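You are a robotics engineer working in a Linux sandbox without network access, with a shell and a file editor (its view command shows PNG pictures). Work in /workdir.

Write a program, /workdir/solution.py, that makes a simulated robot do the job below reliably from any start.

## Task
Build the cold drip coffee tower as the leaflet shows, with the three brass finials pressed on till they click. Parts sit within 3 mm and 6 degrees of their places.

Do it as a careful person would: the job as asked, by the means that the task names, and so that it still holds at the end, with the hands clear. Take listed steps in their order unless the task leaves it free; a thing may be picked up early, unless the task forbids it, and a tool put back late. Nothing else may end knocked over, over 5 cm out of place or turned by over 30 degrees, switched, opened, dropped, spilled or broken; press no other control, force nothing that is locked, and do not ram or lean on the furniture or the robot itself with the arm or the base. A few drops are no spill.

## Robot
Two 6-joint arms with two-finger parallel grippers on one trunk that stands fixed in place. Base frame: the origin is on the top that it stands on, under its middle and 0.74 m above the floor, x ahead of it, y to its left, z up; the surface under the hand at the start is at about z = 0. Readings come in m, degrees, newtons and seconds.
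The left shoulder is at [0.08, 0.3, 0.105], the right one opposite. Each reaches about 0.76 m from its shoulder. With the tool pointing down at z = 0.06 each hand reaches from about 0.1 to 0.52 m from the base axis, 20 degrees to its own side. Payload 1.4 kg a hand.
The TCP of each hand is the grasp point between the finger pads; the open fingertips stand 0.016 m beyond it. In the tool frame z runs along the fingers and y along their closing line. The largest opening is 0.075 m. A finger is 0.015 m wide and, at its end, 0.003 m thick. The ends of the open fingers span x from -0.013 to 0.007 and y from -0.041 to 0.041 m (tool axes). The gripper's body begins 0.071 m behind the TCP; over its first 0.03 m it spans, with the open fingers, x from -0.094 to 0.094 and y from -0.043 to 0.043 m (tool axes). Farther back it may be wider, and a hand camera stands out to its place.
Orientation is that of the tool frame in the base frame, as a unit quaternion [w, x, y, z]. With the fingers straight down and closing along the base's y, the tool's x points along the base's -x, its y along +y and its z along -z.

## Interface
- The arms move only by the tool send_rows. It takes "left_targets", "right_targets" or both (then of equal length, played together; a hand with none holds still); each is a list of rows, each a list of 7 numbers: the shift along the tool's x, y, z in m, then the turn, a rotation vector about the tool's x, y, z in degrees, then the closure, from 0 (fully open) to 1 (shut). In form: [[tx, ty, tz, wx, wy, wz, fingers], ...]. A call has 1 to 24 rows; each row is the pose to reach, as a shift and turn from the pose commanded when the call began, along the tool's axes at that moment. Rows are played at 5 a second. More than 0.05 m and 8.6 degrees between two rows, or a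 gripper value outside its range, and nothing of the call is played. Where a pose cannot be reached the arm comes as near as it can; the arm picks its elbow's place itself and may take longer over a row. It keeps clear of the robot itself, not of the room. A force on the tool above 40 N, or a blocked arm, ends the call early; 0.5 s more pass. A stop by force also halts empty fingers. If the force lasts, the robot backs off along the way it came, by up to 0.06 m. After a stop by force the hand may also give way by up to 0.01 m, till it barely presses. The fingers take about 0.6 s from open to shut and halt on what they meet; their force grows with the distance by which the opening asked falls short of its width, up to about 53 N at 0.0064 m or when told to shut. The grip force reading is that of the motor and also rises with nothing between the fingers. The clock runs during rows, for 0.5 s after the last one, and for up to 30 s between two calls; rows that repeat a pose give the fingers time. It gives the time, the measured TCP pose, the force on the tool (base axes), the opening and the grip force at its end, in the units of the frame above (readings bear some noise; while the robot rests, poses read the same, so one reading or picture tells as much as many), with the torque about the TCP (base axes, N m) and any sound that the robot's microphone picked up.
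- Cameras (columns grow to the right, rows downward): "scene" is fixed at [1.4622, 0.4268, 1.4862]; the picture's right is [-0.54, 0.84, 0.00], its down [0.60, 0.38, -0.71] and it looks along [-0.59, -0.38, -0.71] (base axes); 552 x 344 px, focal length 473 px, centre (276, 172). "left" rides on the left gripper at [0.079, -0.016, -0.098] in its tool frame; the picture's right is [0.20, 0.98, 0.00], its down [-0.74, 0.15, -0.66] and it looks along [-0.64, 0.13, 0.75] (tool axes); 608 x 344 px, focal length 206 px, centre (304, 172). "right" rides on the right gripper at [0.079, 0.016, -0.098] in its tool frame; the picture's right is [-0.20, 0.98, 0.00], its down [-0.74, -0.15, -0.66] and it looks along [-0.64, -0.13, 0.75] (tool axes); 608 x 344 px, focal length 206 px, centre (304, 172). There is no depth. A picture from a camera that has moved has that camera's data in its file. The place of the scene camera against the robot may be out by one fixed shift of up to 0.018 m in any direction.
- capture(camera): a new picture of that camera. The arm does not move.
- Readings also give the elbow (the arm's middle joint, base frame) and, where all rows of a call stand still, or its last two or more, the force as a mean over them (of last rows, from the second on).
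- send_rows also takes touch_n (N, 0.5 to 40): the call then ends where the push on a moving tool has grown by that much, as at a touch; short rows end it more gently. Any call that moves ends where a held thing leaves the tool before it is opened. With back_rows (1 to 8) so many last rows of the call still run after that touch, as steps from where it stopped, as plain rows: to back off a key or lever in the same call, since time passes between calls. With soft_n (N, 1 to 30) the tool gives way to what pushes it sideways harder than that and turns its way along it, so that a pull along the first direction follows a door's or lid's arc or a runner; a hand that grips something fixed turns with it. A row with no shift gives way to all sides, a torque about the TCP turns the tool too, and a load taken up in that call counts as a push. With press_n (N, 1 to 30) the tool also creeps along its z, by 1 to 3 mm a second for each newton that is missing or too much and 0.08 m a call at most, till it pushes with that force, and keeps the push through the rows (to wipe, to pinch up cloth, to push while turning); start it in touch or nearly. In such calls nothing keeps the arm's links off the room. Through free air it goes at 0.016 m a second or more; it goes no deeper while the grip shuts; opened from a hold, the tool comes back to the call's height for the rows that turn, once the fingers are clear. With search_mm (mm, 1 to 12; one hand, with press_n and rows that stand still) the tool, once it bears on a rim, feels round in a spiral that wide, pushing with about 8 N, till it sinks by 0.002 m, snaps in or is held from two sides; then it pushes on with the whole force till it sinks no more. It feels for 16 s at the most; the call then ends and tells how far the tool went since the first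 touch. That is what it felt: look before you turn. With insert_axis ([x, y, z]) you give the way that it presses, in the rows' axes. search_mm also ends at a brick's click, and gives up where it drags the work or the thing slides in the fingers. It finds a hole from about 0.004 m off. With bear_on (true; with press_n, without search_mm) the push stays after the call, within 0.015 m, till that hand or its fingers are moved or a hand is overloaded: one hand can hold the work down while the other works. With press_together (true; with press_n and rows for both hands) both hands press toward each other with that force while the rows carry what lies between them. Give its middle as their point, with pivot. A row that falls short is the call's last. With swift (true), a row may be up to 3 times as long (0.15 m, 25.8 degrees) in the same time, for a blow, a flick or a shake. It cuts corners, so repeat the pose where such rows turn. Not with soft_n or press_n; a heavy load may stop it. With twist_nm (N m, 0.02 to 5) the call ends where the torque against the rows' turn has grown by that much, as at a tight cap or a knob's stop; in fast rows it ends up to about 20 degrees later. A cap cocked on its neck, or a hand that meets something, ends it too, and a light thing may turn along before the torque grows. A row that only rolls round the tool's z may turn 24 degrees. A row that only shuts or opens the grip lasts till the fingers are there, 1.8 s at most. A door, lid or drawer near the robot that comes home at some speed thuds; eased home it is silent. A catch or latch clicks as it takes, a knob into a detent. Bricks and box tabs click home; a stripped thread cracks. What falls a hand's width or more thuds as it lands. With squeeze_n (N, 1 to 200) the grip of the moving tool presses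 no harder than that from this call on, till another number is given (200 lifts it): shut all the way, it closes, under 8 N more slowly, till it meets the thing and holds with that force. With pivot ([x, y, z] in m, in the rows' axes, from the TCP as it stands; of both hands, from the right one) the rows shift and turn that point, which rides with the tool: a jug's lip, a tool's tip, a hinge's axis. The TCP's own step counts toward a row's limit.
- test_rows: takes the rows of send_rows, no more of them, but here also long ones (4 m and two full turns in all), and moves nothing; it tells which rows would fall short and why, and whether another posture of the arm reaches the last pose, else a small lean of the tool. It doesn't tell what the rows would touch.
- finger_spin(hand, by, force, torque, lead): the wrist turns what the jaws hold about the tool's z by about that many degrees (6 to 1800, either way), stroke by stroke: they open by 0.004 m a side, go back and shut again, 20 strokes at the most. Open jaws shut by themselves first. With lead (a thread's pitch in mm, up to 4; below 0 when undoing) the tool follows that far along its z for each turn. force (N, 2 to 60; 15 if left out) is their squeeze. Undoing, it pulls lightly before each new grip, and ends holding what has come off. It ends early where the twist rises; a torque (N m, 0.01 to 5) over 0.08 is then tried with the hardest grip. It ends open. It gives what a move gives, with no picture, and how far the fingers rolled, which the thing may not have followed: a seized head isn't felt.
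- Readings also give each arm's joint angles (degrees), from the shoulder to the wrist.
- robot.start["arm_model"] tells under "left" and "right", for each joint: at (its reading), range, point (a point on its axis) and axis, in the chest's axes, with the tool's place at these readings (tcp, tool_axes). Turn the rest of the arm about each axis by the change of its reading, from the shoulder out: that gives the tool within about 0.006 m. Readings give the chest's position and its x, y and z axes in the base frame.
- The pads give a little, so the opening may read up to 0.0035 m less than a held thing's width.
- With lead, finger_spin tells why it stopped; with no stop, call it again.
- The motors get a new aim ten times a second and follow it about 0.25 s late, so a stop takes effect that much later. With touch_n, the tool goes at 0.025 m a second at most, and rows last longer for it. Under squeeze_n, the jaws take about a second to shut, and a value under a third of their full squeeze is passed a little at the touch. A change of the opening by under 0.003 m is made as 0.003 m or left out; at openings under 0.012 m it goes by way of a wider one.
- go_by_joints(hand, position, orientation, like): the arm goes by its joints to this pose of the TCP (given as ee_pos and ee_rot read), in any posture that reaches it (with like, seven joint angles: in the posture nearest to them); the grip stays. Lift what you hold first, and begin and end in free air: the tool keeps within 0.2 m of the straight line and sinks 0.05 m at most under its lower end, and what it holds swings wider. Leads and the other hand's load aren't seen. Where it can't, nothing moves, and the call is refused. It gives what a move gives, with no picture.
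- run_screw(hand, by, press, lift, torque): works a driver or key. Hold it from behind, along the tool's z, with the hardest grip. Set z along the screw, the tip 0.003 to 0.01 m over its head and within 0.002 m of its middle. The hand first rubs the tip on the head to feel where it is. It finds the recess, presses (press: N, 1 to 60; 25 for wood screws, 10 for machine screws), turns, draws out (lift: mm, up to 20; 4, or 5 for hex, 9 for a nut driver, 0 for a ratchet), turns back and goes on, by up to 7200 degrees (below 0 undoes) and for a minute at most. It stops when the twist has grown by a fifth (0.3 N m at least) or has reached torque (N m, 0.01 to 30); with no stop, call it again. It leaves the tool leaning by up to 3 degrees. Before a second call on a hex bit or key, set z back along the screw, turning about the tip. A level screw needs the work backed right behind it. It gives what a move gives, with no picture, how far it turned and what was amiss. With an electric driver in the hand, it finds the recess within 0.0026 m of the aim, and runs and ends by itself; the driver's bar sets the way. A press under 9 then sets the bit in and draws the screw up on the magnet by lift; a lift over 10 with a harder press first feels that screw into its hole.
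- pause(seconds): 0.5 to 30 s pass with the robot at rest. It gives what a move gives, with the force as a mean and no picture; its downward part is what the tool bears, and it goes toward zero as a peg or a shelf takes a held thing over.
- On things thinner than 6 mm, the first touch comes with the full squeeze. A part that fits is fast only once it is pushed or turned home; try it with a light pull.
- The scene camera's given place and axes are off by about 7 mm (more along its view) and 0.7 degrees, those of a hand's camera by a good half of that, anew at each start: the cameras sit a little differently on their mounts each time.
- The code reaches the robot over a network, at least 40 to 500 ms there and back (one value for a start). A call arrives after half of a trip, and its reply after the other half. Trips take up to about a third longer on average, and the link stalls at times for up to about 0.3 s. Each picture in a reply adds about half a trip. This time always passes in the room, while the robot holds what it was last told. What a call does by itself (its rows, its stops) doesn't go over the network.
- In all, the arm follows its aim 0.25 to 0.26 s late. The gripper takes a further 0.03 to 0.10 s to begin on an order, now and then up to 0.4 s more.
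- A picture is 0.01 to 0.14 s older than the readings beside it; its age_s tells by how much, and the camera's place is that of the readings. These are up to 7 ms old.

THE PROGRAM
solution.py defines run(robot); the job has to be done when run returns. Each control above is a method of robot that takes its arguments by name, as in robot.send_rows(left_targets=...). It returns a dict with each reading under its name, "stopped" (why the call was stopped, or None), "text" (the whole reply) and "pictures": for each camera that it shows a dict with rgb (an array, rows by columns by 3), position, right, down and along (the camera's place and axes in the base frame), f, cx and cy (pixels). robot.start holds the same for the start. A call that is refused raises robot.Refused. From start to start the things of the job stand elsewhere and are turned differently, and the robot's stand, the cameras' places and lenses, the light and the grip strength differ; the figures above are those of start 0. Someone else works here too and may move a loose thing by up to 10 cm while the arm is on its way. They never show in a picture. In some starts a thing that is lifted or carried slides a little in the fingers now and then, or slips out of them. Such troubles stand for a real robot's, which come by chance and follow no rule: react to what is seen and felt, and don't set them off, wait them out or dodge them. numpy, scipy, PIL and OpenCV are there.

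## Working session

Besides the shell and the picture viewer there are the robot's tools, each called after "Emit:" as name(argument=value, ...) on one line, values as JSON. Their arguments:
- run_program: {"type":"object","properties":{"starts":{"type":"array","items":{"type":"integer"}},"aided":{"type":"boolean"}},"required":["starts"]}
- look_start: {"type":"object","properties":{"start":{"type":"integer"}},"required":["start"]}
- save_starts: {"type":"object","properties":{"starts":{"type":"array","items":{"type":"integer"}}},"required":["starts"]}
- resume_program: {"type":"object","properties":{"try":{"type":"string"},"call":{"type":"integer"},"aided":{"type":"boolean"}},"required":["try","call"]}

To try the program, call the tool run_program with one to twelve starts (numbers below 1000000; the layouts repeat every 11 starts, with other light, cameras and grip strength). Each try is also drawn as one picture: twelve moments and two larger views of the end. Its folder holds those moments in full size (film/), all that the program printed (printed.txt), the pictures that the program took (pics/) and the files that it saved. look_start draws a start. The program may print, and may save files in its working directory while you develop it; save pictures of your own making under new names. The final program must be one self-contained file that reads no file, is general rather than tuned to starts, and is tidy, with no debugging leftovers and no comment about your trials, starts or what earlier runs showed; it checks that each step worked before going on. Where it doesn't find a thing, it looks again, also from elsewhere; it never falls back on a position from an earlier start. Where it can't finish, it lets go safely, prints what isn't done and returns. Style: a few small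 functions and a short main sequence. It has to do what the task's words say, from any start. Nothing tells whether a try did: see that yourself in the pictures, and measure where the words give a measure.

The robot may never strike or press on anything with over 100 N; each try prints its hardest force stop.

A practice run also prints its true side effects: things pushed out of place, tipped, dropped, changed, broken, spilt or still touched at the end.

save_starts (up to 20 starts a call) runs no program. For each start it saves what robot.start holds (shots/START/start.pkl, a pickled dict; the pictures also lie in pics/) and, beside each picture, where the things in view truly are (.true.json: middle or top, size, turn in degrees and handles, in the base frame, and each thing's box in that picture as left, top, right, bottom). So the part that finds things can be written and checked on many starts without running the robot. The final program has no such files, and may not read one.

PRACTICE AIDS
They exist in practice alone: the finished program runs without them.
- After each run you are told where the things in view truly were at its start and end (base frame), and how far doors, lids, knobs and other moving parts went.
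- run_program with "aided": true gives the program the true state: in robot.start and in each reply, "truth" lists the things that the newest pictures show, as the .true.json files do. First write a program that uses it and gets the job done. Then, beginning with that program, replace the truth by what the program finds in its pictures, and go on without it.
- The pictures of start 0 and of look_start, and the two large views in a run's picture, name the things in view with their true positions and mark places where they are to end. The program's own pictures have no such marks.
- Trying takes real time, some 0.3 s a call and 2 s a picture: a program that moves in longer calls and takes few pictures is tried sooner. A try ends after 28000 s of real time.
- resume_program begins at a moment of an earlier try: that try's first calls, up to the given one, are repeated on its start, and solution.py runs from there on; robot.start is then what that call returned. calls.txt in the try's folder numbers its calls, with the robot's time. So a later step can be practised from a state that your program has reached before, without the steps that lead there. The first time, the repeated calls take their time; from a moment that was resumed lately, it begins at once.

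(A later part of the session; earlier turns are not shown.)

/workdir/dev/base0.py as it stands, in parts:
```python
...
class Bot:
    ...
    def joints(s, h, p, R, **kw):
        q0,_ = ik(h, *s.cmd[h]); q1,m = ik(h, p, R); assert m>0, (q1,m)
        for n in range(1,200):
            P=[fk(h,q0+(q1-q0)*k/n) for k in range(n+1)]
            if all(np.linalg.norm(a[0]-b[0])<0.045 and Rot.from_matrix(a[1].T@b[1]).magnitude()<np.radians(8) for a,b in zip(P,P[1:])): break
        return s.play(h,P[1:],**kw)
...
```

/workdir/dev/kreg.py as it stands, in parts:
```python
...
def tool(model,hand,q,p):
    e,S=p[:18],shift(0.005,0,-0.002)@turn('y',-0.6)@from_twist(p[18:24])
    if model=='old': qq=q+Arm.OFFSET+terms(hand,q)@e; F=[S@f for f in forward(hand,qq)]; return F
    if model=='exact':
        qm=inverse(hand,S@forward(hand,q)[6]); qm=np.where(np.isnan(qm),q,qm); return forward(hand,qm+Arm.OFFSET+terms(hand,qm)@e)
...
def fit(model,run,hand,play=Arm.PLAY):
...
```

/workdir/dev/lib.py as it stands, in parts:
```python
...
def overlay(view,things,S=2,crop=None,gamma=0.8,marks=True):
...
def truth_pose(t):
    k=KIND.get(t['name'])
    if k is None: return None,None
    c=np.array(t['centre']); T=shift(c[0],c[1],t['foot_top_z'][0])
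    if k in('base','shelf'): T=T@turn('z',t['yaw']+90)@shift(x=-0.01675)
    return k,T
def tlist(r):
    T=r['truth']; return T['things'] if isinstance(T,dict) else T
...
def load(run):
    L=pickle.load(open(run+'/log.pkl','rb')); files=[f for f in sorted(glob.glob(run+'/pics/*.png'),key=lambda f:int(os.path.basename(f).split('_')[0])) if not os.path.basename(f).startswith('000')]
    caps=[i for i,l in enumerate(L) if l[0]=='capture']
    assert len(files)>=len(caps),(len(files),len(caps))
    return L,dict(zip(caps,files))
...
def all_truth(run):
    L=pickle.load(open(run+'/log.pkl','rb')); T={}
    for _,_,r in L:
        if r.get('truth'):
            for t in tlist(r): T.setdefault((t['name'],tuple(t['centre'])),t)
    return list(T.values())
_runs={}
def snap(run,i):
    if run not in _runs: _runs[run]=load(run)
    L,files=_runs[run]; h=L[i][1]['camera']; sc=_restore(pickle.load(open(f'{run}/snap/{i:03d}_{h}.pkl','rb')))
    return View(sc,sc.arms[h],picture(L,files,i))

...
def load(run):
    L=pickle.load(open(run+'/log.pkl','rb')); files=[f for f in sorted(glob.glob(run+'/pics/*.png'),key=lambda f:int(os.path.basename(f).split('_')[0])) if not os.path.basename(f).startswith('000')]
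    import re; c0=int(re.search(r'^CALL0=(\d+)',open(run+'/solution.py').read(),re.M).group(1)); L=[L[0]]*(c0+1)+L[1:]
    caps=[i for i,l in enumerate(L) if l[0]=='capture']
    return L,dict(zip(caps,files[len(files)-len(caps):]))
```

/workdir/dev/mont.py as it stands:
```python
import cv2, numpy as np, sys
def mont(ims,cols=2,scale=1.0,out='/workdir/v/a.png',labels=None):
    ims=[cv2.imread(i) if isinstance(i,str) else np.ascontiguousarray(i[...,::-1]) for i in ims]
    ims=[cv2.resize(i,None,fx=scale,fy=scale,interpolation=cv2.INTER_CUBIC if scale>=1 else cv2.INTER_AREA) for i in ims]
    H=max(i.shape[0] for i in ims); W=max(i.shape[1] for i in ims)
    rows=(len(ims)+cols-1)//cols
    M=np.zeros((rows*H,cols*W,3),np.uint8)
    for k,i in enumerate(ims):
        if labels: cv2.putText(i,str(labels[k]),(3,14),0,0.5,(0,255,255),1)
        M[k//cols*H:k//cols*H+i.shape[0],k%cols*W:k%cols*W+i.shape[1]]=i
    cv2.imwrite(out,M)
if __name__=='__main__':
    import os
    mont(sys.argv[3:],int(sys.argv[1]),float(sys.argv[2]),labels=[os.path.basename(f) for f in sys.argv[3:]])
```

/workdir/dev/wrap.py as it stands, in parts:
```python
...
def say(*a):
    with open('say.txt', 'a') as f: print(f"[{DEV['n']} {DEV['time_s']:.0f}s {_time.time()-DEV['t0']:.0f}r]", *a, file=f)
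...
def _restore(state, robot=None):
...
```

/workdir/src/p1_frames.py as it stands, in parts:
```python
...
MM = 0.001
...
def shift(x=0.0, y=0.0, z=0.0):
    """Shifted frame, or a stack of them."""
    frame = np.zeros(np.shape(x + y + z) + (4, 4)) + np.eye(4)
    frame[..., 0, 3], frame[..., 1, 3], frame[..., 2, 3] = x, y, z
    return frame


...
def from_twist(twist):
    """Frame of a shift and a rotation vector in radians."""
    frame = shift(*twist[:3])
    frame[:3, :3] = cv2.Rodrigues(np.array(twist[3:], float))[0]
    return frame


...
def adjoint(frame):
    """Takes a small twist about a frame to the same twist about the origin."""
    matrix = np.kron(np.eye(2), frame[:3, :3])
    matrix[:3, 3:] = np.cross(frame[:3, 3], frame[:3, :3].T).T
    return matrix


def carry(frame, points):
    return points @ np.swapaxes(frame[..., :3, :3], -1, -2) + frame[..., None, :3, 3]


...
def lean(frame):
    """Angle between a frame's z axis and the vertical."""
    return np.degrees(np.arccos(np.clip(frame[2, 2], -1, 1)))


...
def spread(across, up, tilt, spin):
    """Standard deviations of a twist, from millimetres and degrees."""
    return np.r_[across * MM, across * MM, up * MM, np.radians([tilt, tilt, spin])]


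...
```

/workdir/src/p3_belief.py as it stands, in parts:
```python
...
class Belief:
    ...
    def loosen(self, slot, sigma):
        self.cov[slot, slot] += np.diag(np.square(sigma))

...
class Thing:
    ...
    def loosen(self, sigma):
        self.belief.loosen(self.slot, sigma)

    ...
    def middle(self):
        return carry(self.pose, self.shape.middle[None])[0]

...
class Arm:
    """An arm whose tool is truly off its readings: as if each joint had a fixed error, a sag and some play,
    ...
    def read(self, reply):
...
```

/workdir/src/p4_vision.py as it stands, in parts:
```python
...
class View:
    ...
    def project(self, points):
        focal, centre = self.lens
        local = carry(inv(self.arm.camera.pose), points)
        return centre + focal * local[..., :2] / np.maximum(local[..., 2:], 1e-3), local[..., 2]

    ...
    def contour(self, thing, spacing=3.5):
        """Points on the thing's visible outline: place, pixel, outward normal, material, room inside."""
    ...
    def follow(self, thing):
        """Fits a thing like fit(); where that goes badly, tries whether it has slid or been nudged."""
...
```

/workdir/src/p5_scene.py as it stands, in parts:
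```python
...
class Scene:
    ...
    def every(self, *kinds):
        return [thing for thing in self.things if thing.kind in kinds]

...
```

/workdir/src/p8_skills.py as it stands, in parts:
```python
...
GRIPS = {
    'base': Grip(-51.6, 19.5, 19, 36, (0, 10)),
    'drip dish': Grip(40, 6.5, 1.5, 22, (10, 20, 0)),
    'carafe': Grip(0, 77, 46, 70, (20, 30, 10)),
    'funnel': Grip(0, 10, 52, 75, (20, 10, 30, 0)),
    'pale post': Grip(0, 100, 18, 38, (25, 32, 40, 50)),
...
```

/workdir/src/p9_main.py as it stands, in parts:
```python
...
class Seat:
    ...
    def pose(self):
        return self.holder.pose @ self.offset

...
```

```bash
cd /workdir; export OMP_NUM_THREADS=1 OPENBLAS_NUM_THREADS=1; cat > /tmp/f.py <<'E'
exec(open('/workdir/dev/lib.py').read())
res=pickle.load(open('/tmp/kreg.pkl','rb'))
for model in ('old','exact'):
  A=[r for a,(p,R) in res.items() if a[0]==model for r in R if r[0]<25]
  P=np.array([r[1] for r in A]); V=np.array([np.diag(r[4]) for r in A]); W=np.array([r[2]['way'] for r in A]); lag=np.array([r[2]['cmd']-r[2]['joints'] for r in A]); Q=np.array([r[2]['joints'] for r in A])
  print(model,'play rms',P.std(0).round(2),'expected',np.sqrt(V.mean(0)).round(2),'ratio',(P.std(0)/np.sqrt(V.mean(0))).round(2))
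  print(' corr way',[round(np.corrcoef(P[:,j],W[:,j])[0,1],2) for j in range(6)],'corr lag',[round(np.corrcoef(P[:,j],lag[:,j])[0,1],2) for j in range(6)])
  ld=np.array([r[2]['load'] is not None for r in A]); print(' load',P[ld].mean(0).round(2),P[~ld].mean(0).round(2))
for a in [('old','024_start23','right'),('exact','024_start23','right')]:
    for r in res[a][1]:
        if r[2]['joints'][0]<-45: print(a[0],r[2]['i'],round(r[0],1),r[2]['joints'].round(),r[1].round(1),(r[3]*1000).round(),np.round(r[2]['sh'],1)[:4])
E
python3 /tmp/f.py
```

```text
old play rms [0.16 0.17 0.1  0.18 0.2  0.18] expected [0.28 0.23 0.18 0.25 0.39 0.37] ratio [0.55 0.71 0.52 0.7  0.5  0.48]
 corr way [np.float64(-0.25), np.float64(-0.08), np.float64(0.03), np.float64(-0.01), np.float64(-0.01), np.float64(-0.09)] corr lag [np.float64(-0.04), np.float64(-0.1), np.float64(-0.01), np.float64(0.0), np.float64(0.05), np.float64(-0.02)]
 load [ 0.02  0.04 -0.   -0.03  0.02 -0.01] [-0.01 -0.04 -0.    0.03 -0.01  0.  ]
exact play rms [0.16 0.17 0.1  0.17 0.17 0.18] expected [0.28 0.24 0.18 0.25 0.39 0.38] ratio [0.56 0.71 0.54 0.69 0.45 0.48]
 corr way [np.float64(-0.26), np.float64(-0.08), np.float64(-0.01), np.float64(-0.0), np.float64(0.01), np.float64(-0.07)] corr lag [np.float64(0.01), np.float64(-0.1), np.float64(-0.0), np.float64(-0.01), np.float64(0.1), np.float64(-0.06)]
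 load [ 0.02  0.04 -0.   -0.02  0.04 -0.02] [-0.01 -0.04 -0.    0.03 -0.03  0.02]
old 6 2.2 [-68.  -8.  74.  83.  86.  81.] [ 0.1 -0.  -0.1 -0.1  0.1 -0.5] [-2.  1.  0. -4. -0. 11.] [1.  0.6 0.9 0.9]
old 8 12.5 [-88. -25.  86.  82.  98.  93.] [-0.2  0.  -0.  -0.4  1.  -0.6] [ -6.   0.  -3. -10.  10.   5.] [0.9 0.7 0.9 1. ]
old 143 2.0 [-69.  16.  63.  80.  68. -60.] [-0.3 -0.1 -0.   0.1 -0.1 -0.1] [-2. -0.  1.  3. -2. -3.] [1.  1.  1.  0.8]
old 145 0.3 [-69.  10.  83.  66.  68. -61.] [-0.  -0.  -0.   0.1 -0.1 -0. ] [ 0. -0.  0.  3. -0.  1.] [1.  0.9 0.9 0.9]
old 176 3.8 [-75.  13.  68.  82. 114.  79.] [ 0.2  0.1 -0.2 -0.4  0.1 -0.1] [ 2. -2.  0. -7.  2.  5.] [1. 1. 1. 1.]
old 179 1.2 [-76.  11.  81.  75. 114.  80.] [ 0.  -0.1 -0.1 -0.2  0.3 -0.1] [ 0. -0.  0. -6.  5.  3.] [1.  0.9 0.9 0.6]
old 183 1.2 [-92.  -1.  87.  76.  79.  43.] [ 0.   0.   0.1  0.1  0.1 -0.3] [-1.  4. -1. -7.  0.  6.] [0.9 1.  0.9 0.9]
old 185 1.8 [-90.   4.  87.  74.  65.  28.] [ 0.   0.   0.1  0.   0.  -0.2] [ -2.   5.  -1. -13.  -4.   4.] [1.  1.  0.9 0. ]
old 187 3.0 [-90. -21. 102.  76.  78.  31.] [-0.1  0.1  0.1  0.   0.4 -0.3] [-4. -1. -1.  3. -0.  5.] [1.  1.  0.9 0.9]
old 191 1.1 [-112.    4.   97.   55.   54.   58.] [ 0.   0.1  0.1  0.  -0.1  0.2] [-1.  2. -0. -3. -6. -4.] [0.9 0.8 0.9 0. ]
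old 195 4.3 [-61.  52.  40.  77. 104.  21.] [ 0.1  0.1  0.1 -0.  -0.4  0.4] [  1.   3.  -1.  -4. -13.   1.] [0.9 1.  1.  0. ]
old 199 4.4 [-59.  50.  50.  78. 104.  20.] [ 0.1  0.   0.1  0.1 -0.  -0.2] [-2.  5. -0. -1.  1. 26.] [1.  0.9 1.  1. ]
old 210 0.5 [-67.  10.  73.  76.  84.  51.] [ 0.  -0.1  0.   0.1  0.  -0.2] [-1.  1.  0. -1. -1.  6.] [0.9 1.  0.9 0. ]
old 212 1.2 [-69.  11.  81.  68.  69.  52.] [ 0.2 -0.1 -0.1  0.1 -0.1  0. ] [ 1.  1.  1.  2. -0.  5.] [0.9 0.9 0.8 0. ]
old 214 0.5 [-71.  -8.  95.  76.  74.  29.] [-0.1 -0.   0.   0.1  0.1 -0.1] [-1. -1.  0.  4. -0.  2.] [1.  1.  1.  0.9]
old 216 1.6 [-92.   1.  86.  76.  76.  33.] [ 0.   0.   0.1  0.1  0.1 -0.2] [ -2.   5.  -1. -10.  -3.   6.] [1.  0.9 1.  0.6]
old 218 1.1 [-82.  20.  65.  74.  72.  52.] [ 0.2 -0.2 -0.1  0.  -0.1 -0.1] [ 2.  3.  2. -9.  1.  4.] [0.8 0.9 0.6 0.9]
old 222 1.0 [-84.   0.  83.  62.  89.  -2.] [-0.1  0.   0.   0.   0.1 -0.1] [-3. -0. -1. -2. -0.  9.] [1. 1. 1. 1.]
old 224 1.0 [-83.  -1.  96.  52.  89.  -3.] [-0.1  0.   0.   0.1  0.1 -0.1] [-2. -1.  1.  9.  3.  3.] [1.  0.9 1.  0.9]
old 251 1.3 [-74.   3.  81.  63.  86.  -7.] [-0.1  0.   0.   0.1 -0.   0.3] [  2.  -1.   1.   9.  -1. -14.] [1.  1.  0.7 1. ]
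old 253 2.5 [-75.  -1.  96.  52.  86. -10.] [-0.   0.   0.   0.2 -0.   0.3] [ 2. -1.  2. 19.  4. -8.] [0.9 0.9 0.7 0.9]
old 285 16.6 [-47. -24. 139.  37. 107.  38.] [ 0.  -0.2 -0.4  0.6  0.1  0.1] [ 0.  0.  5.  8.  4. -3.] [0.8 0.6 1.  0.9]
old 410 0.6 [-55.  16.  71.  68. 130.  65.] [ 0.1 -0.1 -0.   0.   0.1 -0.1] [1. 0. 1. 2. 4. 1.] [1.  0.9 0.8 0. ]
old 412 2.1 [-57.  14.  86.  57. 130.  66.] [ 0.2 -0.1 -0.1  0.  -0.2  0. ] [ 3.  3.  3.  7. -8. 11.] [0.9 0.9 1.  0. ]
old 417 2.4 [-56.  10.  94.  49. 128.  61.] [ 0.2 -0.1 -0.1  0.  -0.  -0.1] [ 4. 10. -2. -7. 11. 30.] [1. 1. 0. 0.]
old 440 0.3 [-65.  18.  67.  75. 123.  68.] [ 0. -0. -0. -0.  0. -0.] [ 0. -0.  1.  4. -2.  6.] [1.  0.9 0.  0. ]
old 442 1.5 [-66.  15.  81.  65. 124.  70.] [ 0.2 -0.  -0.   0.  -0.1 -0.1] [ 3.  3.  2.  8. -3. 15.] [1.  0.9 0.  0. ]
exact 6 1.1 [-68.  -8.  74.  83.  86.  81.] [ 0.2 -0.  -0.  -0.  -0.2 -0.3] [-1.  2.  1. -2. -5.  9.] [1.  0.6 0.9 0.9]
exact 8 2.6 [-88. -25.  86.  82.  98.  93.] [-0.   0.  -0.  -0.2  0.2 -0.1] [-4.  0. -0. -7. -8.  3.] [0.9 0.7 0.9 1. ]
exact 143 2.5 [-69.  16.  63.  80.  68. -60.] [-0.2 -0.2  0.   0.2 -0.2  0.1] [-2.  2.  1.  2. -5. -5.] [1.  1.  1.  0.8]
exact 145 1.0 [-69.  10.  83.  66.  68. -61.] [ 0.  -0.1  0.   0.2 -0.2  0.1] [-0.  2.  0.  3. -4. -2.] [1.  0.9 0.9 0.9]
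exact 176 2.8 [-75.  13.  68.  82. 114.  79.] [ 0.2  0.  -0.2 -0.4 -0.1  0.1] [ 2. -1.  1. -8. -4.  3.] [1. 1. 1. 1.]
exact 179 0.5 [-76.  11.  81.  75. 114.  80.] [-0.  -0.1 -0.1 -0.1  0.1  0. ] [-0. -0.  1. -7. -1.  0.] [1.  0.9 0.9 0.6]
exact 183 0.7 [-92.  -1.  87.  76.  79.  43.] [-0.  -0.1 -0.   0.  -0.  -0.1] [ -1.   3.   0. -11.  -3.   3.] [0.9 1.  0.9 0.9]
exact 185 1.5 [-90.   4.  87.  74.  65.  28.] [-0.  -0.1 -0.   0.  -0.1 -0. ] [ -2.   5.   0. -16.  -6.   1.] [1.  1.  0.9 0. ]
exact 187 0.9 [-90. -21. 102.  76.  78.  31.] [-0.1 -0.  -0.  -0.  -0.1 -0. ] [-3. -1.  1.  3. -9.  2.] [1.  1.  0.9 0.9]
exact 191 1.8 [-112.    4.   97.   55.   54.   58.] [-0.2 -0.2 -0.2 -0.  -0.1  0.2] [ -2.   1.   3. -10.  -5.  -7.] [0.9 0.8 0.9 0. ]
exact 195 112.6 [-61.  52.  40.  77. 104.  21.] [ 0.5  1.5 -0.6 -2.3 -0.5 -0.5] [  9. -11. -11.  10.  -8.  -0.] [0.9 1.  1.  0. ]
exact 199 11.5 [-59.  50.  50.  78. 104.  20.] [-0.1  0.1  0.2  0.3 -0.2  0. ] [-3.  6. -1. -3. -5. 23.] [1.  0.9 1.  1. ]
exact 210 0.6 [-67.  10.  73.  76.  84.  51.] [-0.  -0.   0.   0.1 -0.  -0.1] [-1.  2.  0. -2. -2.  3.] [0.9 1.  0.9 0. ]
exact 212 0.9 [-69.  11.  81.  68.  69.  52.] [ 0.1 -0.1 -0.   0.1 -0.1  0. ] [ 1.  1.  1.  1. -1.  3.] [0.9 0.9 0.8 0. ]
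exact 214 0.6 [-71.  -8.  95.  76.  74.  29.] [-0.  -0.1  0.   0.1 -0.1  0.1] [-1. -0.  1.  6. -3. -1.] [1.  1.  1.  0.9]
exact 216 1.0 [-92.   1.  86.  76.  76.  33.] [-0.  -0.1  0.   0.1 -0.1 -0.1] [ -2.   5.   0. -13.  -6.   2.] [1.  0.9 1.  0.6]
exact 218 1.7 [-82.  20.  65.  74.  72.  52.] [ 0.1 -0.2 -0.1  0.  -0.1 -0.1] [  1.   3.   3. -14.   1.   2.] [0.8 0.9 0.6 0.9]
exact 222 0.6 [-84.   0.  83.  62.  89.  -2.] [-0.1 -0.  -0.  -0.  -0.1 -0. ] [-2.  0. -0. -6. -7.  7.] [1. 1. 1. 1.]
exact 224 0.7 [-83.  -1.  96.  52.  89.  -3.] [-0.1 -0.1 -0.1  0.  -0.1  0. ] [-1. -1.  1.  5. -4.  1.] [1.  0.9 1.  0.9]
exact 251 2.2 [-74.   3.  81.  63.  86.  -7.] [-0.  -0.   0.   0.1 -0.3  0.4] [  3.   0.   1.   6.  -7. -16.] [1.  1.  0.7 1. ]
exact 253 3.2 [-75.  -1.  96.  52.  86. -10.] [ 0.  -0.  -0.   0.1 -0.3  0.5] [ 3. -1.  2. 16. -3. -9.] [0.9 0.9 0.7 0.9]
exact 285 16.5 [-47. -24. 139.  37. 107.  38.] [ 0.1 -0.2 -0.2  0.7 -0.5  0.3] [ 1.  2.  5. 19. -2. -4.] [0.8 0.6 1.  0.9]
exact 410 0.3 [-55.  16.  71.  68. 130.  65.] [ 0.1  0.   0.   0.1 -0.1  0. ] [ 1.  1.  0.  3. -2.  1.] [1.  0.9 0.8 0. ]
exact 412 2.0 [-57.  14.  86.  57. 130.  66.] [ 0.2 -0.  -0.   0.  -0.3  0.1] [  2.   3.   2.   9. -14.  11.] [0.9 0.9 1.  0. ]
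exact 417 2.3 [-56.  10.  94.  49. 128.  61.] [ 0.2  0.   0.  -0.  -0.2  0. ] [ 4. 11. -2. -5.  5. 30.] [1. 1. 0. 0.]
exact 440 0.2 [-65.  18.  67.  75. 123.  68.] [ 0.1  0.   0.  -0.  -0.1  0. ] [ 0.  1.  1.  4. -7.  5.] [1.  0.9 0.  0. ]
exact 442 1.3 [-66.  15.  81.  65. 124.  70.] [ 0.2  0.   0.   0.  -0.2 -0. ] [ 2.  3.  2.  8. -9. 14.] [1.  0.9 0.  0. ]
```

```bash
cd /workdir; export OMP_NUM_THREADS=1 OPENBLAS_NUM_THREADS=1; cat > /tmp/g.py <<'E'
exec(open('/workdir/dev/kreg.py').read().split("if __name__")[0])
res=pickle.load(open('/tmp/kreg.pkl','rb')); ims=[]
for run in sorted(D):
    try: T=open(f'runs/{run}/say.txt').read().split('STEP needle')[1]
    except IndexError: continue
    import re; i=int(re.search(r'\[(\d+) \S+ \S+\] pick',T).group(1)); v=snap('runs/'+run,i); sc=v.scene; a=sc.arms['right']; n,=sc.every('needle'); b=sc.belief
    P=[truth_pose(t) for l in _runs['runs/'+run][0][:i+1] if l[2].get('truth') for t in tlist(l[2]) if t['name']=='drip needle'][-1][1]
    head=np.array([0,0,0.112,1]); bel=(inv(a.camera.pose)@n.pose@head)[:3]
    n.loosen(spread(8,0,0,0)); sh=v.fit(n,need=0.2); seen=(inv(a.camera.pose)@n.pose@head)[:3]
    print(run,a.joints.round(),'sh %.2f'%sh,'belief-seen',((bel-seen)*1000).round(1),*[(m,(((inv(tool(m,'right',a.joints,res[m,run,'right'][0])[6]@Arm.MOUNT@from_twist(res[m,run,'right'][0][24:]))@P@head)[:3]-seen)*1000).round(1)) for m in('old','exact')])
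E
python3 /tmp/g.py
```

```text
Traceback (most recent call last):
  File "/tmp/g.py", line 7, in <module>
    P=[truth_pose(t) for l in _runs['runs/'+run][0][:i+1] if l[2].get('truth') for t in tlist(l[2]) if t['name']=='drip needle'][-1][1]
      ~~~~~~~~~~~~~~~~~~~~~~~~~~~~~~~~~~~~~~~~~~~~~~~~~~~~~~~~~~~~~~~~~~~~~~~~~~~~~~~~~~~~~~~~~~~~~~~~~~~~~~~~~~~~~~~~~~~~~~~~~~^^^^
IndexError: list index out of range
```

```bash
cd /workdir; export OMP_NUM_THREADS=1 OPENBLAS_NUM_THREADS=1; sed -i "s/\[0\]\[:i+1\] if l\[2\].get('truth') for t in tlist(l\[2\]) if t\['name'\]=='drip needle'\]\[-1\]\[1\]/[0] if l[2].get('truth') for t in tlist(l[2]) if t['name']=='drip needle' and t['centre'][2]<0.07]; P=P[-1][1] if P else shift()/" /tmp/g.py; python3 /tmp/g.py
```

```text
022_start22 [-69. -31. 153. -25.  94.  -1.] sh 0.60 belief-seen [-2.5  1.4 -7.6] ('old', array([ -28.9,  324.2, -584.7])) ('exact', array([ -29.2,  324. , -585.1]))
022_start25 [-65. -21. 151. -26.  90.  -6.] sh 0.73 belief-seen [-1.5  0.8 -3. ] ('old', array([-4.6,  0.4, -0.2])) ('exact', array([-4.9,  0.8,  0.3]))
024_start13 [-80. -17. 147. -30. 100.   2.] sh 0.53 belief-seen [-0.1  2.4  2. ] ('old', array([-3.3, -0.7,  2.5])) ('exact', array([-3.1, -0.8,  2.6]))
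024_start23 [-86. -22. 148. -32.  97.   0.] sh 0.45 belief-seen [ 15.    6.2 -20. ] ('old', array([  4.2,   2.8, -13.5])) ('exact', array([  4.9,   3.6, -11.8]))
024_start25 [-65. -21. 150. -24.  89.  -5.] sh 0.62 belief-seen [-0.4 -1.5 -8.5] ('old', array([-3.4, -0.1, -7.7])) ('exact', array([-3.7,  0.2, -7.4]))
024_start26 [-86. -16. 146. -34.  88.  -2.] sh 0.39 belief-seen [-0.9  3.5 -7. ] ('old', array([ -57.4,  368.6, -615.1])) ('exact', array([ -58.1,  368.3, -615. ]))
024_start28 [-74. -30. 153. -24. 104.  -2.] sh 0.56 belief-seen [ 1.2  1.7 -1.8] ('old', array([-121.2,  338.8, -563.6])) ('exact', array([-121.5,  338.5, -563.7]))
024_start29 [-67. -13. 143. -32.  97.  -1.] sh 0.70 belief-seen [1.  2.9 3.9] ('old', array([ -42.3,  366. , -618.6])) ('exact', array([ -43.1,  366.3, -618.4]))
024_start30 [-67. -25. 151. -28.  96.  -0.] sh 0.62 belief-seen [-1.9  3.8 -3.8] ('old', array([ -18.3,  345.3, -593.5])) ('exact', array([ -18.4,  345.3, -593.7]))
```

```bash
cd /workdir; export OMP_NUM_THREADS=1 OPENBLAS_NUM_THREADS=1; sed -n '/STEP pale post 1/,/STEP pale post 3/p' runs/024_start23/say.txt | cut -c1-200 | grep -v 'near\|down\|hover'; python3 - <<'E'
exec(open('/workdir/dev/lib.py').read())
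run='runs/024_start23'; ims=[]
for i in (143,176,179,183):
    try: v=snap(run,i)
    except Exception as e: print(i,e); continue
    L=_runs[run][0]; print(i,[(t['centre'],t['tilt']) for t in tlist(L[i][2]) if t['name']=='pale post'],[ (t.middle.round(3),round(lean(t.pose),1)) for t in v.scene.every('pale post') if t.known])
    ims.append(overlay(v,[t for t in v.scene.things if t.known],2)[:,200:1000])
mont(ims,2,1)
E
```

```text
[138 244s 263r] STEP pale post 1
[140 253s 267r] choose pale post [25.      0.7864  1.1094] [ 0.2534 -0.6268  0.008 ] 0
[143 259s 269r] pick [0.96 0.88] [  8.2   6.2  85.3 -16.9   7.3  -8.5]
[145 261s 271r] pick [0.95 0.94] [ -0.7   1.6  34.8 -12.5  -0.3   0.5]
[148 266s 273r] closed 0.0163 [ 0.4 -1.6  0.4 -2.2 -2.9 -4.3]
[150 268s 276r] lifted 0.0163 [0.53] [  0.3   0.5  -0.7 -10.6  18.8   0.5]
[170 295s 299r] after [0.8  0.91 0.67 0.92] [-0.4  0.4 -1.3] 0.2 sd [0.5 0.3 0.3] lag [-0.5  0.5 -0.5  0.4 -0.3 -0.3]
[170 295s 299r] STEP pale post 2
[172 302s 301r] choose pale post [25.      0.8314  1.1155] [ 0.1483 -0.6333  0.0081] 1
[176 311s 305r] pick [1.   0.97] [-28.1  -1.2  84.9  15.4  87.3  18.9]
[179 315s 309r] pick [0.04 1.  ] [-0.3  2.6 38.7  3.8  8.1 -6.9]
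[179 315s 309r] TROUBLE pale post 2 the pale post is not where it was
[191 332s 325r] find pale:0.67@0.260,-0.580,0.031 L90 pale:0.65@0.148,-0.633,0.007 L1 pale:0.63@0.259,-0.580,0.035 L93* pale:0.58@0.147,-0.630,0.009 L1* pale:0.51@0.107,-0.761,0.031 L90 pale:0.45@0.10
[192 338s 327r] choose pale post [90.      0.2363 -0.2648] [ 0.2602 -0.5807  0.031 ] 90
[195 345s 331r] pick [0.57] [ -9.6  -7.7  42.  111.1  94.9  54.9]
[199 349s 335r] pick [0.67] [  3.   -9.5   0.7  -1.8 -26.5   9.9]
[203 354s 339r] closed 0.0 [  4.5  -1.4  -3.  -11.9 -13.8 -14.8]
[207 360s 342r] TROUBLE pale post 2 the fingers have missed the pale post
[218 376s 360r] find pale:0.68@0.139,-0.630,0.007 L1 pale:0.64@0.120,-0.617,0.009 L90 pale:0.58@0.141,-0.630,0.010 L1* pale:0.57@0.270,-0.585,0.031 L90 pale:0.55@0.439,-0.425,0.026 L96* pale:0.52@0.21
[219 384s 362r] choose pale post [25.      0.9792  1.1155] [ 0.1365 -0.6297  0.0074] 1
[222 389s 365r] pick [0.96] [  1.1  -0.3  81.7  -0.2  16.7 -33.6]
[224 391s 367r] pick [0.98] [-1.4  0.8 37.6 -6.  -2.3 -7.3]
[227 396s 369r] closed 0.0165 [ 1.  -0.3 -1.   1.9 -1.9  5.8]
[229 398s 373r] lifted 0.0165 [0.39] [0. 0. 0. 0. 0. 0.]
[246 425s 393r] after [0.9  0.89 0.92 0.83] [ 0.7  0.  -2.1] 0.3 sd [0.3 0.3 0.4] lag [-0.3  0.1 -0.3  0.3 -0.2 -0.3]
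[246 425s 393r] STEP pale post 3
143 [([0.241, -0.617, 0.091], 0), ([0.191, -0.625, 0.091], 0), ([0.142, -0.633, 0.091], 0)] [(array([ 0.155, -0.642,  0.09 ]), np.float64(0.0)), (array([ 0.204, -0.635,  0.09 ]), np.float64(0.0)), (array([ 0.253, -0.627,  0.09 ]), np.float64(0.0))]
176 [([0.278, -0.324, 0.093], 0), ([0.191, -0.625, 0.091], 0), ([0.142, -0.633, 0.091], 0)] [(array([ 0.148, -0.632,  0.091]), np.float64(0.9)), (array([ 0.197, -0.624,  0.09 ]), np.float64(0.4)), (array([ 0.282, -0.322,  0.092]), np.float64(0.2))]
179 [([0.278, -0.324, 0.093], 0), ([0.191, -0.625, 0.091], 0), ([0.144, -0.64, 0.091], 5)] [(array([ 0.147, -0.631,  0.09 ]), np.float64(0.5)), (array([ 0.196, -0.623,  0.09 ]), np.float64(0.4)), (array([ 0.282, -0.322,  0.092]), np.float64(0.2))]
183 [([0.278, -0.324, 0.093], 0), ([0.191, -0.625, 0.091], 0), ([0.142, -0.633, 0.091], 0)] [(array([ 0.196, -0.623,  0.089]), np.float64(0.6)), (array([ 0.282, -0.322,  0.092]), np.float64(0.2))]
```

View /workdir/v/a.png

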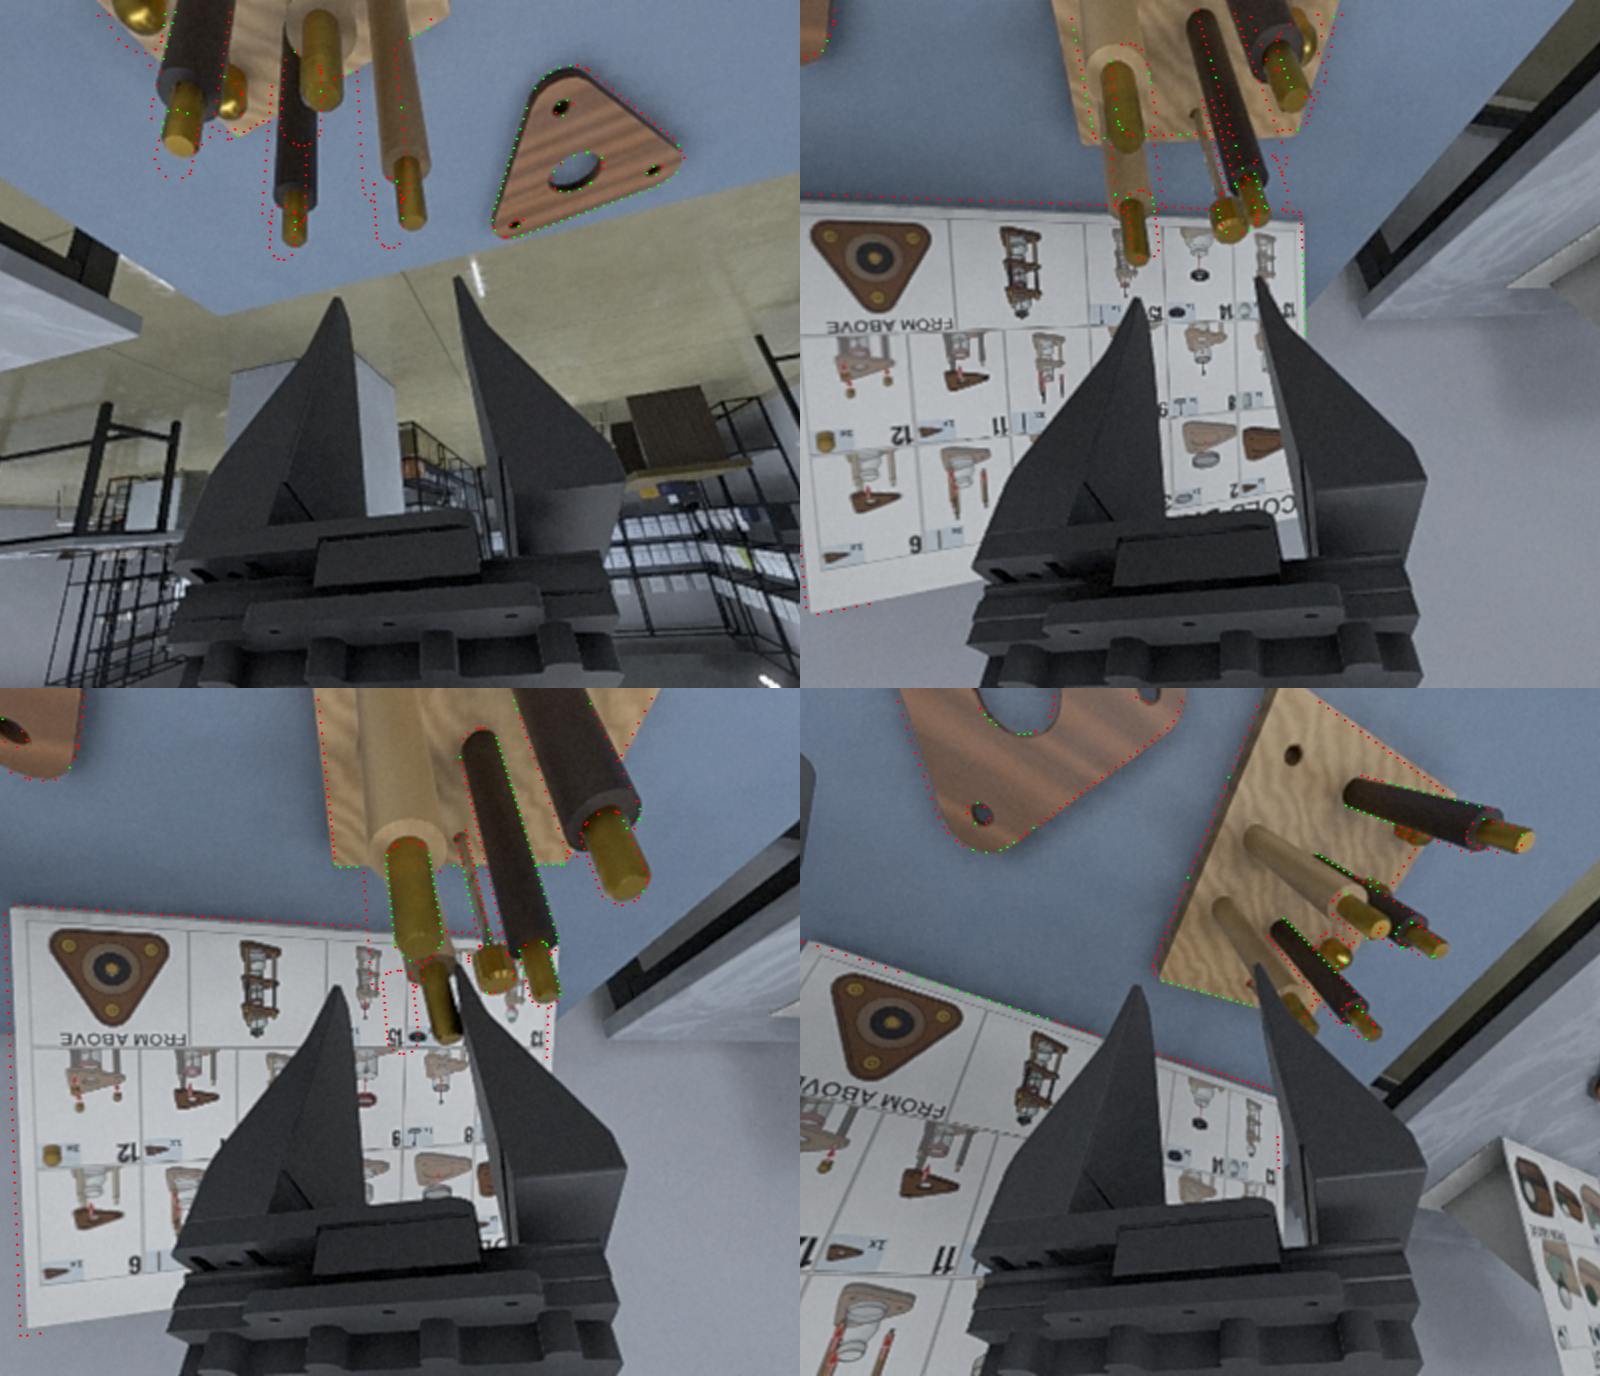

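```bash
cd /workdir; export OMP_NUM_THREADS=1 OPENBLAS_NUM_THREADS=1; python3 - <<'E'
exec(open('/workdir/dev/lib.py').read())
run='runs/024_start23'
for i in (176,179):
    v=snap(run,i); sc=v.scene; a=sc.arms['right']; p=sc.every('pale post')[0]; L=_runs[run][0]
    print(i,'tool',a.pose[:3,3],'z',a.pose[:3,2],'y',a.pose[:3,1],'post',p.pose[:3,3],p.pose[:3,2],a.joints,a.command.round(1),L[i-1][2]['right_ft_force'])
    v.fit(a.fingers); print(v.follow(p),'tool',a.pose[:3,3],'post',p.pose[:3,3],p.pose[:3,2]); print(v.follow(p.root),'tool',a.pose[:3,3],'post',p.pose[:3,3],p.pose[:3,2])
for i in range(173,180): print(i,L[i][0],L[i][2].get('right_joint angles'),len(L[i][1].get('right_targets',[])),L[i][2].get('right_ft_force'))
E
```

```text
176 tool [ 0.1557 -0.6425  0.2102] z [-0.3532 -0.2528 -0.9008] y [ 0.4188 -0.9037  0.0893] post [ 0.1483 -0.6333  0.0081] [-0.01    0.0124  0.9999] [-75.2  12.9  67.6  81.7 114.5  79.2] [-75.4  13.1  67.3  85.  114.7  79.5] [-0.7, 2.8, -2.9]
1.0 tool [ 0.1586 -0.6444  0.2103] post [ 0.1475 -0.6322  0.0082] [-0.008   0.0076  0.9999]
0.9736842105263158 tool [ 0.1579 -0.6468  0.2077] post [ 0.1481 -0.6337  0.0075] [-0.0078  0.0044  1.    ]
179 tool [ 0.1499 -0.629   0.1642] z [-0.3796 -0.1803 -0.9074] y [ 0.4032 -0.915   0.0132] post [ 0.1478 -0.6314  0.0079] [-0.0079  0.0051  1.    ] [-76.   10.7  80.7  75.4 114.5  79.5] [-75.8  11.6  81.1  75.5 114.2  79.5] [-0.4, 1.1, 2.2]
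0.043478260869565216 tool [ 0.1499 -0.629   0.1642] post [ 0.1478 -0.6314  0.0079] [-0.0078  0.0051  1.    ]
1.0 tool [ 0.1477 -0.6309  0.1615] post [ 0.1479 -0.6313  0.0077] [-0.0077  0.004   1.    ]
173 send_rows [-9.3, -27.3, 0.0, 104.4, 70.0, 85.6, -7.8] 2 [-1.0, -0.4, -0.6]
174 send_rows [-65.5, 5.8, 0.0, 72.6, 81.8, 110.2, 64.9] 24 [-0.5, 2.0, -2.9]
175 send_rows [-75.2, 12.9, 0.0, 67.6, 81.7, 114.5, 79.2] 6 [-0.7, 2.8, -2.9]
176 capture None 0 None
177 send_rows [-76.4, 10.6, 0.0, 80.3, 78.7, 114.6, 79.5] 7 [1.0, -1.3, 3.0]
178 send_rows [-76.0, 10.7, 0.0, 80.7, 75.4, 114.5, 79.5] 2 [-0.4, 1.1, 2.2]
179 capture None 0 None
```

```bash
cd /workdir; export OMP_NUM_THREADS=1 OPENBLAS_NUM_THREADS=1; python3 - <<'E'
exec(open('/workdir/dev/lib.py').read())
ims=[];lab=[]
for run,i,k,wide in [('024_start23',799,'needle',1),('024_start23',797,'needle',1),('024_start27',609,'load',0),('024_start27',609,'load',1),('024_start26',0,'needle',0),('024_start13',0,'needle',0),('024_start28',0,'needle',0),('024_start29',0,'needle',0)]:
    run='runs/'+run
    if not i:
        import re; i=int(re.search(r'\[(\d+) \S+ \S+\] pick',open(run+'/say.txt').read().split('STEP needle')[1]).group(1))
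    v=snap(run,i); sc=v.scene; a=sc.arms['right']; t=a.load if k=='load' else sc.every(k)[0]
    v.fit(a.fingers)
    if wide: t.loosen(spread(6,6,7,3) if t is a.load else spread(7,0,0,4))
    sh=v.fit(t,need=0.2); m=v.project(carry(t.pose,np.array([[0,0,t.shape.high[2]-0.02]])))[0][0]; m=np.clip(m,[45,60],None)
    ims.append(cv2.resize(overlay(v,[t],5,(m[0]-40,m[1]-55,m[0]+40,m[1]+55)),(400,550))); lab.append(f'{run[-7:]} {i} {sh:.2f} n{len(v.contour(t)[0])}')
mont(ims,4,1,labels=lab)
E
```

```text
(no output)
```

View /workdir/v/a.png

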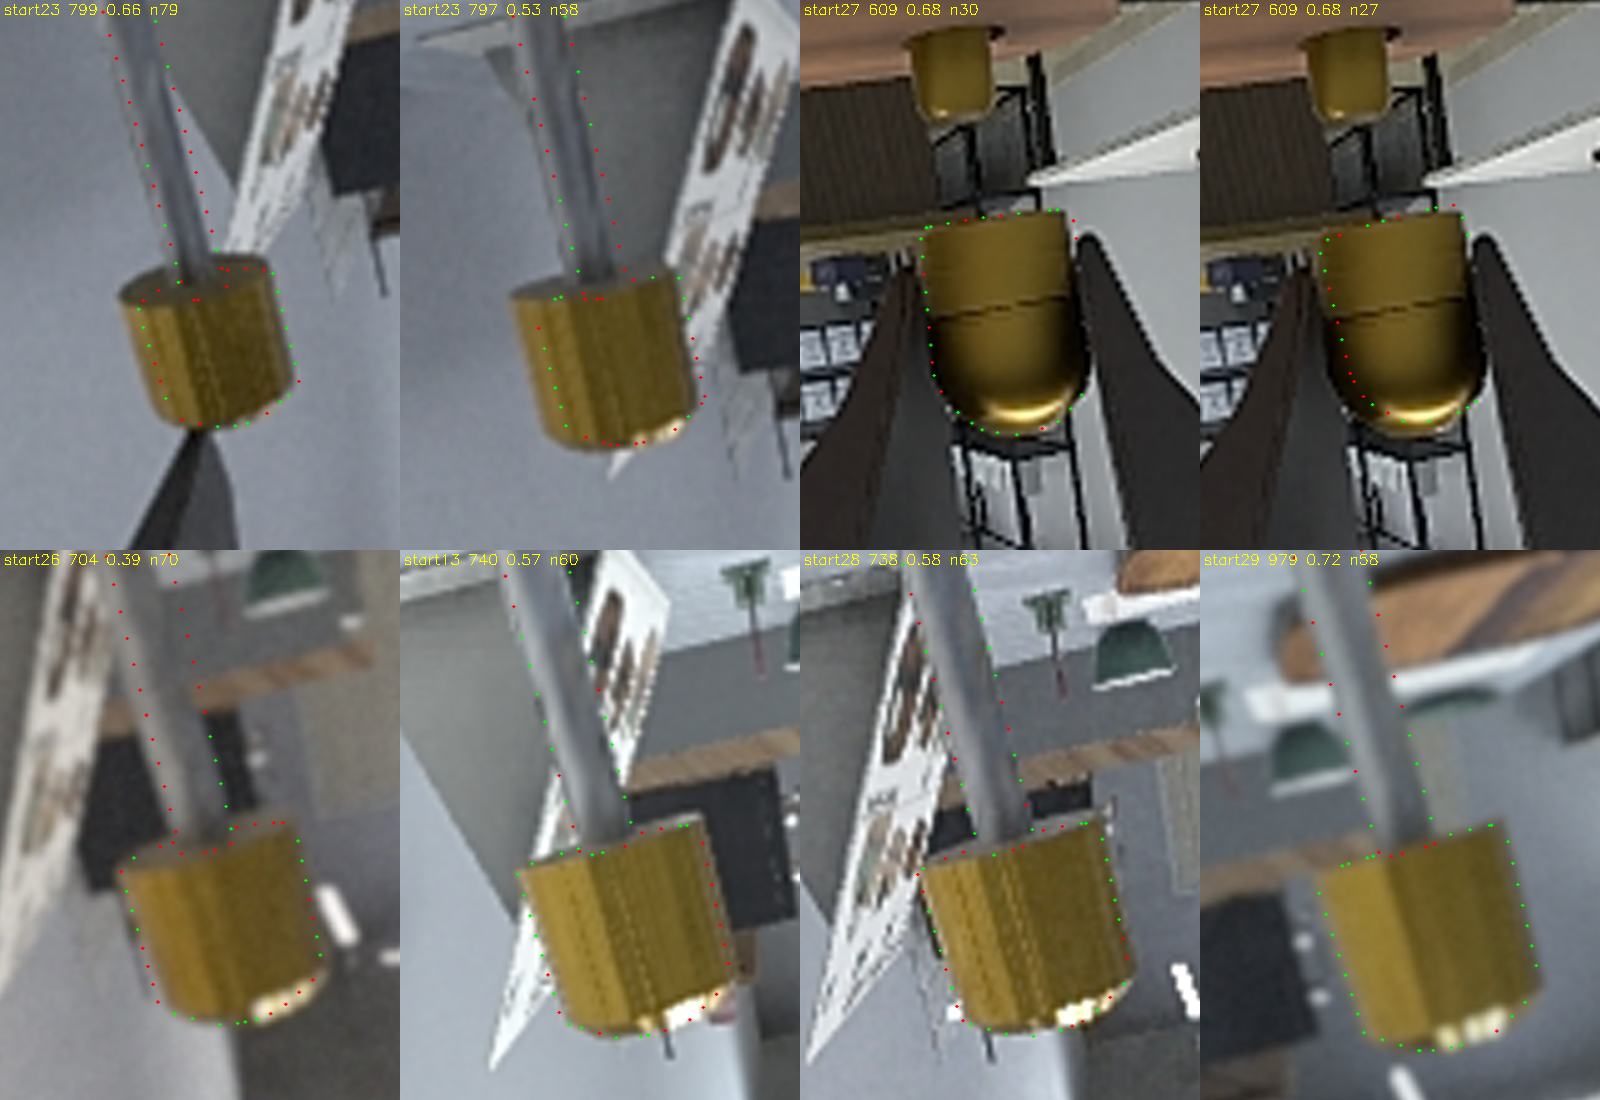

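```bash
cd /workdir; export OMP_NUM_THREADS=1 OPENBLAS_NUM_THREADS=1; cat > dev/first.py <<'E'
"""how far the first look at each pick moves the part against the camera: mm, and in sigmas"""
exec(open('/workdir/dev/lib.py').read())
import re
def one(run):
    T=open(run+'/say.txt').read(); out=[]
    for k,xyz,i in re.findall(r'choose ([a-z ]+) \[[^\]]*\] \[([^\]]*)\].*\n(?:.*\n)*?\[(\d+) \S+ \S+\] pick',T):
        v=snap(run,int(i)); sc=v.scene; a=sc.arms['right']; c=[t for t in sc.every(k) if t.known]
        t=min(c,key=lambda t:norm(t.pose[:3,3]-np.array(xyz.split(),float))); at=lambda:(inv(a.pose)@t.pose@[0,0,GRIPS[k].tips*MM,1])[:3]
        J=(adjoint(inv(shift(*a.pose[:3,3])))@(t.jacobian-a.jacobian))[:3]; C=J@sc.belief.cov@J.T; p0=at(); t.loosen(spread(1.5,0,0,0))
        v.fit(a.fingers); sh=v.fit(t) or 0; v.fit(t.root); d=a.pose[:3,:3]@(at()-p0)
        out.append(f'{k[:3]}:{norm(d)*1000:.0f}'+(f'({np.sqrt(d@inv(C)@d):.0f}s)' if d@inv(C)@d>9 else '')+('?' if sh<0.45 else ''))
    s=_restore(pickle.load(open(glob.glob(run+'/snap/step00*')[0],'rb'))); TT=[truth_pose(t) for t in all_truth(run)]
    err=lambda t:min((t.pose[:3,3]-P[:3,3] for k,P in TT if k==t.kind),key=norm)*1000
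    return run[5:]+' '+' '.join(out)+'\n    after survey: '+' '.join(f'{k[:4]} {err(s.every(k)[0])[:2].round()}' for k in('base','globe','pale post'))
if __name__=='__main__':
    import multiprocessing as mp
    with mp.Pool(2) as p:
        for r in p.imap(one,sorted(r for a in sys.argv[1:] for r in glob.glob('runs/'+a+'*'))): print(r,flush=True)
E
python3 dev/first.py 024; cat dev/sur2.py
```

```text
024_start13 dri:5 car:3 fun:5(3s) pal:11 pal:3 pal:1 she:4 cof:3 fil:6(3s) spr:1 dar:1 dar:3 dar:1 she:4 fin:3 fin:1 fin:1 glo:3 lid:4 nee:3
    after survey: base [2. 5.] glob [-1. -2.] pale [ 1. -6.]
024_start23 dri:4 car:5 fun:3 pal:10 pal:5 pal:0? pal:3 pal:11(5s) she:2 cof:6 fil:9(4s) spr:5 dar:11(7s) dar:6 dar:6 she:4 fin:10(4s) fin:5 fin:4 glo:12(4s) lid:6 nee:0? nee:0? nee:9
    after survey: base [ 5. -2.] glob [ 0. -2.] pale [12. -3.]
024_start25 dri:3 car:4 fun:3 pal:9 pal:8 pal:7 she:4 cof:4 fil:7(4s) spr:3 dar:7 dar:4 dar:4 she:4 fin:8 fin:6 fin:4 glo:3 lid:3 nee:5
    after survey: base [ 2. -1.] glob [-2. -0.] pale [12. -8.]
024_start26 dri:2 car:4 fun:5 pal:8 pal:5 pal:5 she:7(4s) cof:4 fil:3 spr:2 dar:4 dar:6 dar:3 she:3 fin:4 fin:3 fin:2 glo:2 lid:1 nee:0? nee:5
    after survey: base [ 1. -3.] glob [3. 0.] pale [  5. -10.]
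024_start27 dri:3 car:3 fun:4 pal:6 pal:3 pal:2 she:6(5s) cof:3 fil:6(3s) spr:3 dar:2 dar:2 dar:2 she:3 fin:4 fin:3 fin:2
    after survey: base [2. 0.] glob [-0. -3.] pale [ 6. -3.]
024_start28 dri:2 car:3 fun:0? fun:4 fun:2 pal:5 pal:3 pal:1 she:2 cof:3 fil:5 spr:4 dar:2 dar:3 dar:3 she:3 fin:3 fin:1 fin:1 glo:3 lid:2 nee:1
    after survey: base [ 2. -3.] glob [-1. -4.] pale [ 4. -5.]
024_start29 dri:4 car:3 fun:7(4s) pal:7 pal:4 pal:2 she:2 cof:7(3s) fil:7(3s) spr:2 dar:3 dar:3 dar:4 she:2 fin:4 fin:1 fin:2 fin:2 glo:4 lid:1 nee:5
    after survey: base [-1. -0.] glob [-1. -4.] pale [ 7. -7.]
024_start30 dri:3 car:4 fun:3 pal:3 pal:3 pal:3 she:3 cof:4 fil:7(4s) spr:2 dar:4 dar:1 dar:1 she:5 fin:1 fin:1 fin:1 glo:3 lid:1 nee:4
    after survey: base [-0. -1.] glob [-2. -4.] pale [ 3. -2.]
"""replays the first sweep of runs through survey(); per kind: best score at a true spot / at a wrong spot"""
exec(open('/workdir/dev/lib.py').read())
class Second(Exception): pass
def one(run):
    global sweep,say,weigh
    L,files=load(run); sc=Scene(Still(L[0][2])); n=[0]
    ends=glob.glob(run+'/snap/step99*'); end=int(ends[0].split('_')[-1][:-4]) if ends else len(L)
    T={}
    for _,_,r in L[:end]:
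        if r.get('truth'):
            for t in tlist(r):
                k,P=truth_pose(t)
                if k: T[(k,tuple(P[:2,3].round(2)))]=P
    def sweep(scene,slope):
        out=[]
        if n[0]: raise Second()
        n[0]=1; seen_left=False
        for i in range(1,end):
            name,kw,r=L[i]
            if name=='capture' and kw['camera']=='right' and seen_left: break
            if 'right_ee_pos' in r:
                for a in sc.arms.values(): a.read(r)
            if name=='capture': out.append(View(sc,sc.arms[kw['camera']],picture(L,files,i))); seen_left|=kw['camera']=='left'
        return out
    rec={}
    def say(*a): pass
    def weigh(scene,views,thing,pose,*a):
        s=_weigh(scene,views,thing,pose,*a)
        ok=any(k==thing.kind and norm(P[:2,3]-thing.pose[:2,3])<0.02 for (k,_),P in T.items())
        rec.setdefault(thing.kind,[0,0]); rec[thing.kind][1-ok]=max(rec[thing.kind][1-ok],s); return s
    for h,a in sc.arms.items(): View(sc,a,L[0][2]["pictures"][h]).fit(a.fingers)
    t0=time.time(); note=''
    try: survey(sc)
    except Second: note='SECOND '+str([t.kind for t in sc.things if not t.parent][:4])
    bad=[t.kind for t in sc.things[:13] if t.known and t.kind not in("rack","leaflet","lid") and not any(k==t.kind and norm(P[:2,3]-t.pose[:2,3])<0.02 for (k,_),P in T.items())]
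    os.makedirs('/tmp/fnd',exist_ok=True)
    if not note and not bad: pickle.dump(state_of(sc),open(f'/tmp/fnd/{int(run.split("start")[1])%11}.pkl','wb'))
    return f"{run[5:]:12s} {time.time()-t0:3.0f}s "+' '.join(f'{k[:4]} {rec[k][0]*100:.0f}/{rec[k][1]*100:.0f}' for k in sorted(rec) if k not in('rack','leaflet'))+f" rack {max(rec.get('rack',[0]))*100:.0f} {note} {'BAD '+str(bad) if bad else ''}"
_weigh=weigh
def dev_step(*a): pass
def set_jaws(*a): pass
if __name__=='__main__':
    import multiprocessing as mp
    runs=[r for a in sys.argv[1:] for r in sorted(glob.glob("runs/"+a+"*")) if os.path.exists(r+"/log.pkl")]
    with mp.Pool(2,maxtasksperchild=1) as p:
        for r in p.imap(one,runs): print(r,flush=True)
```

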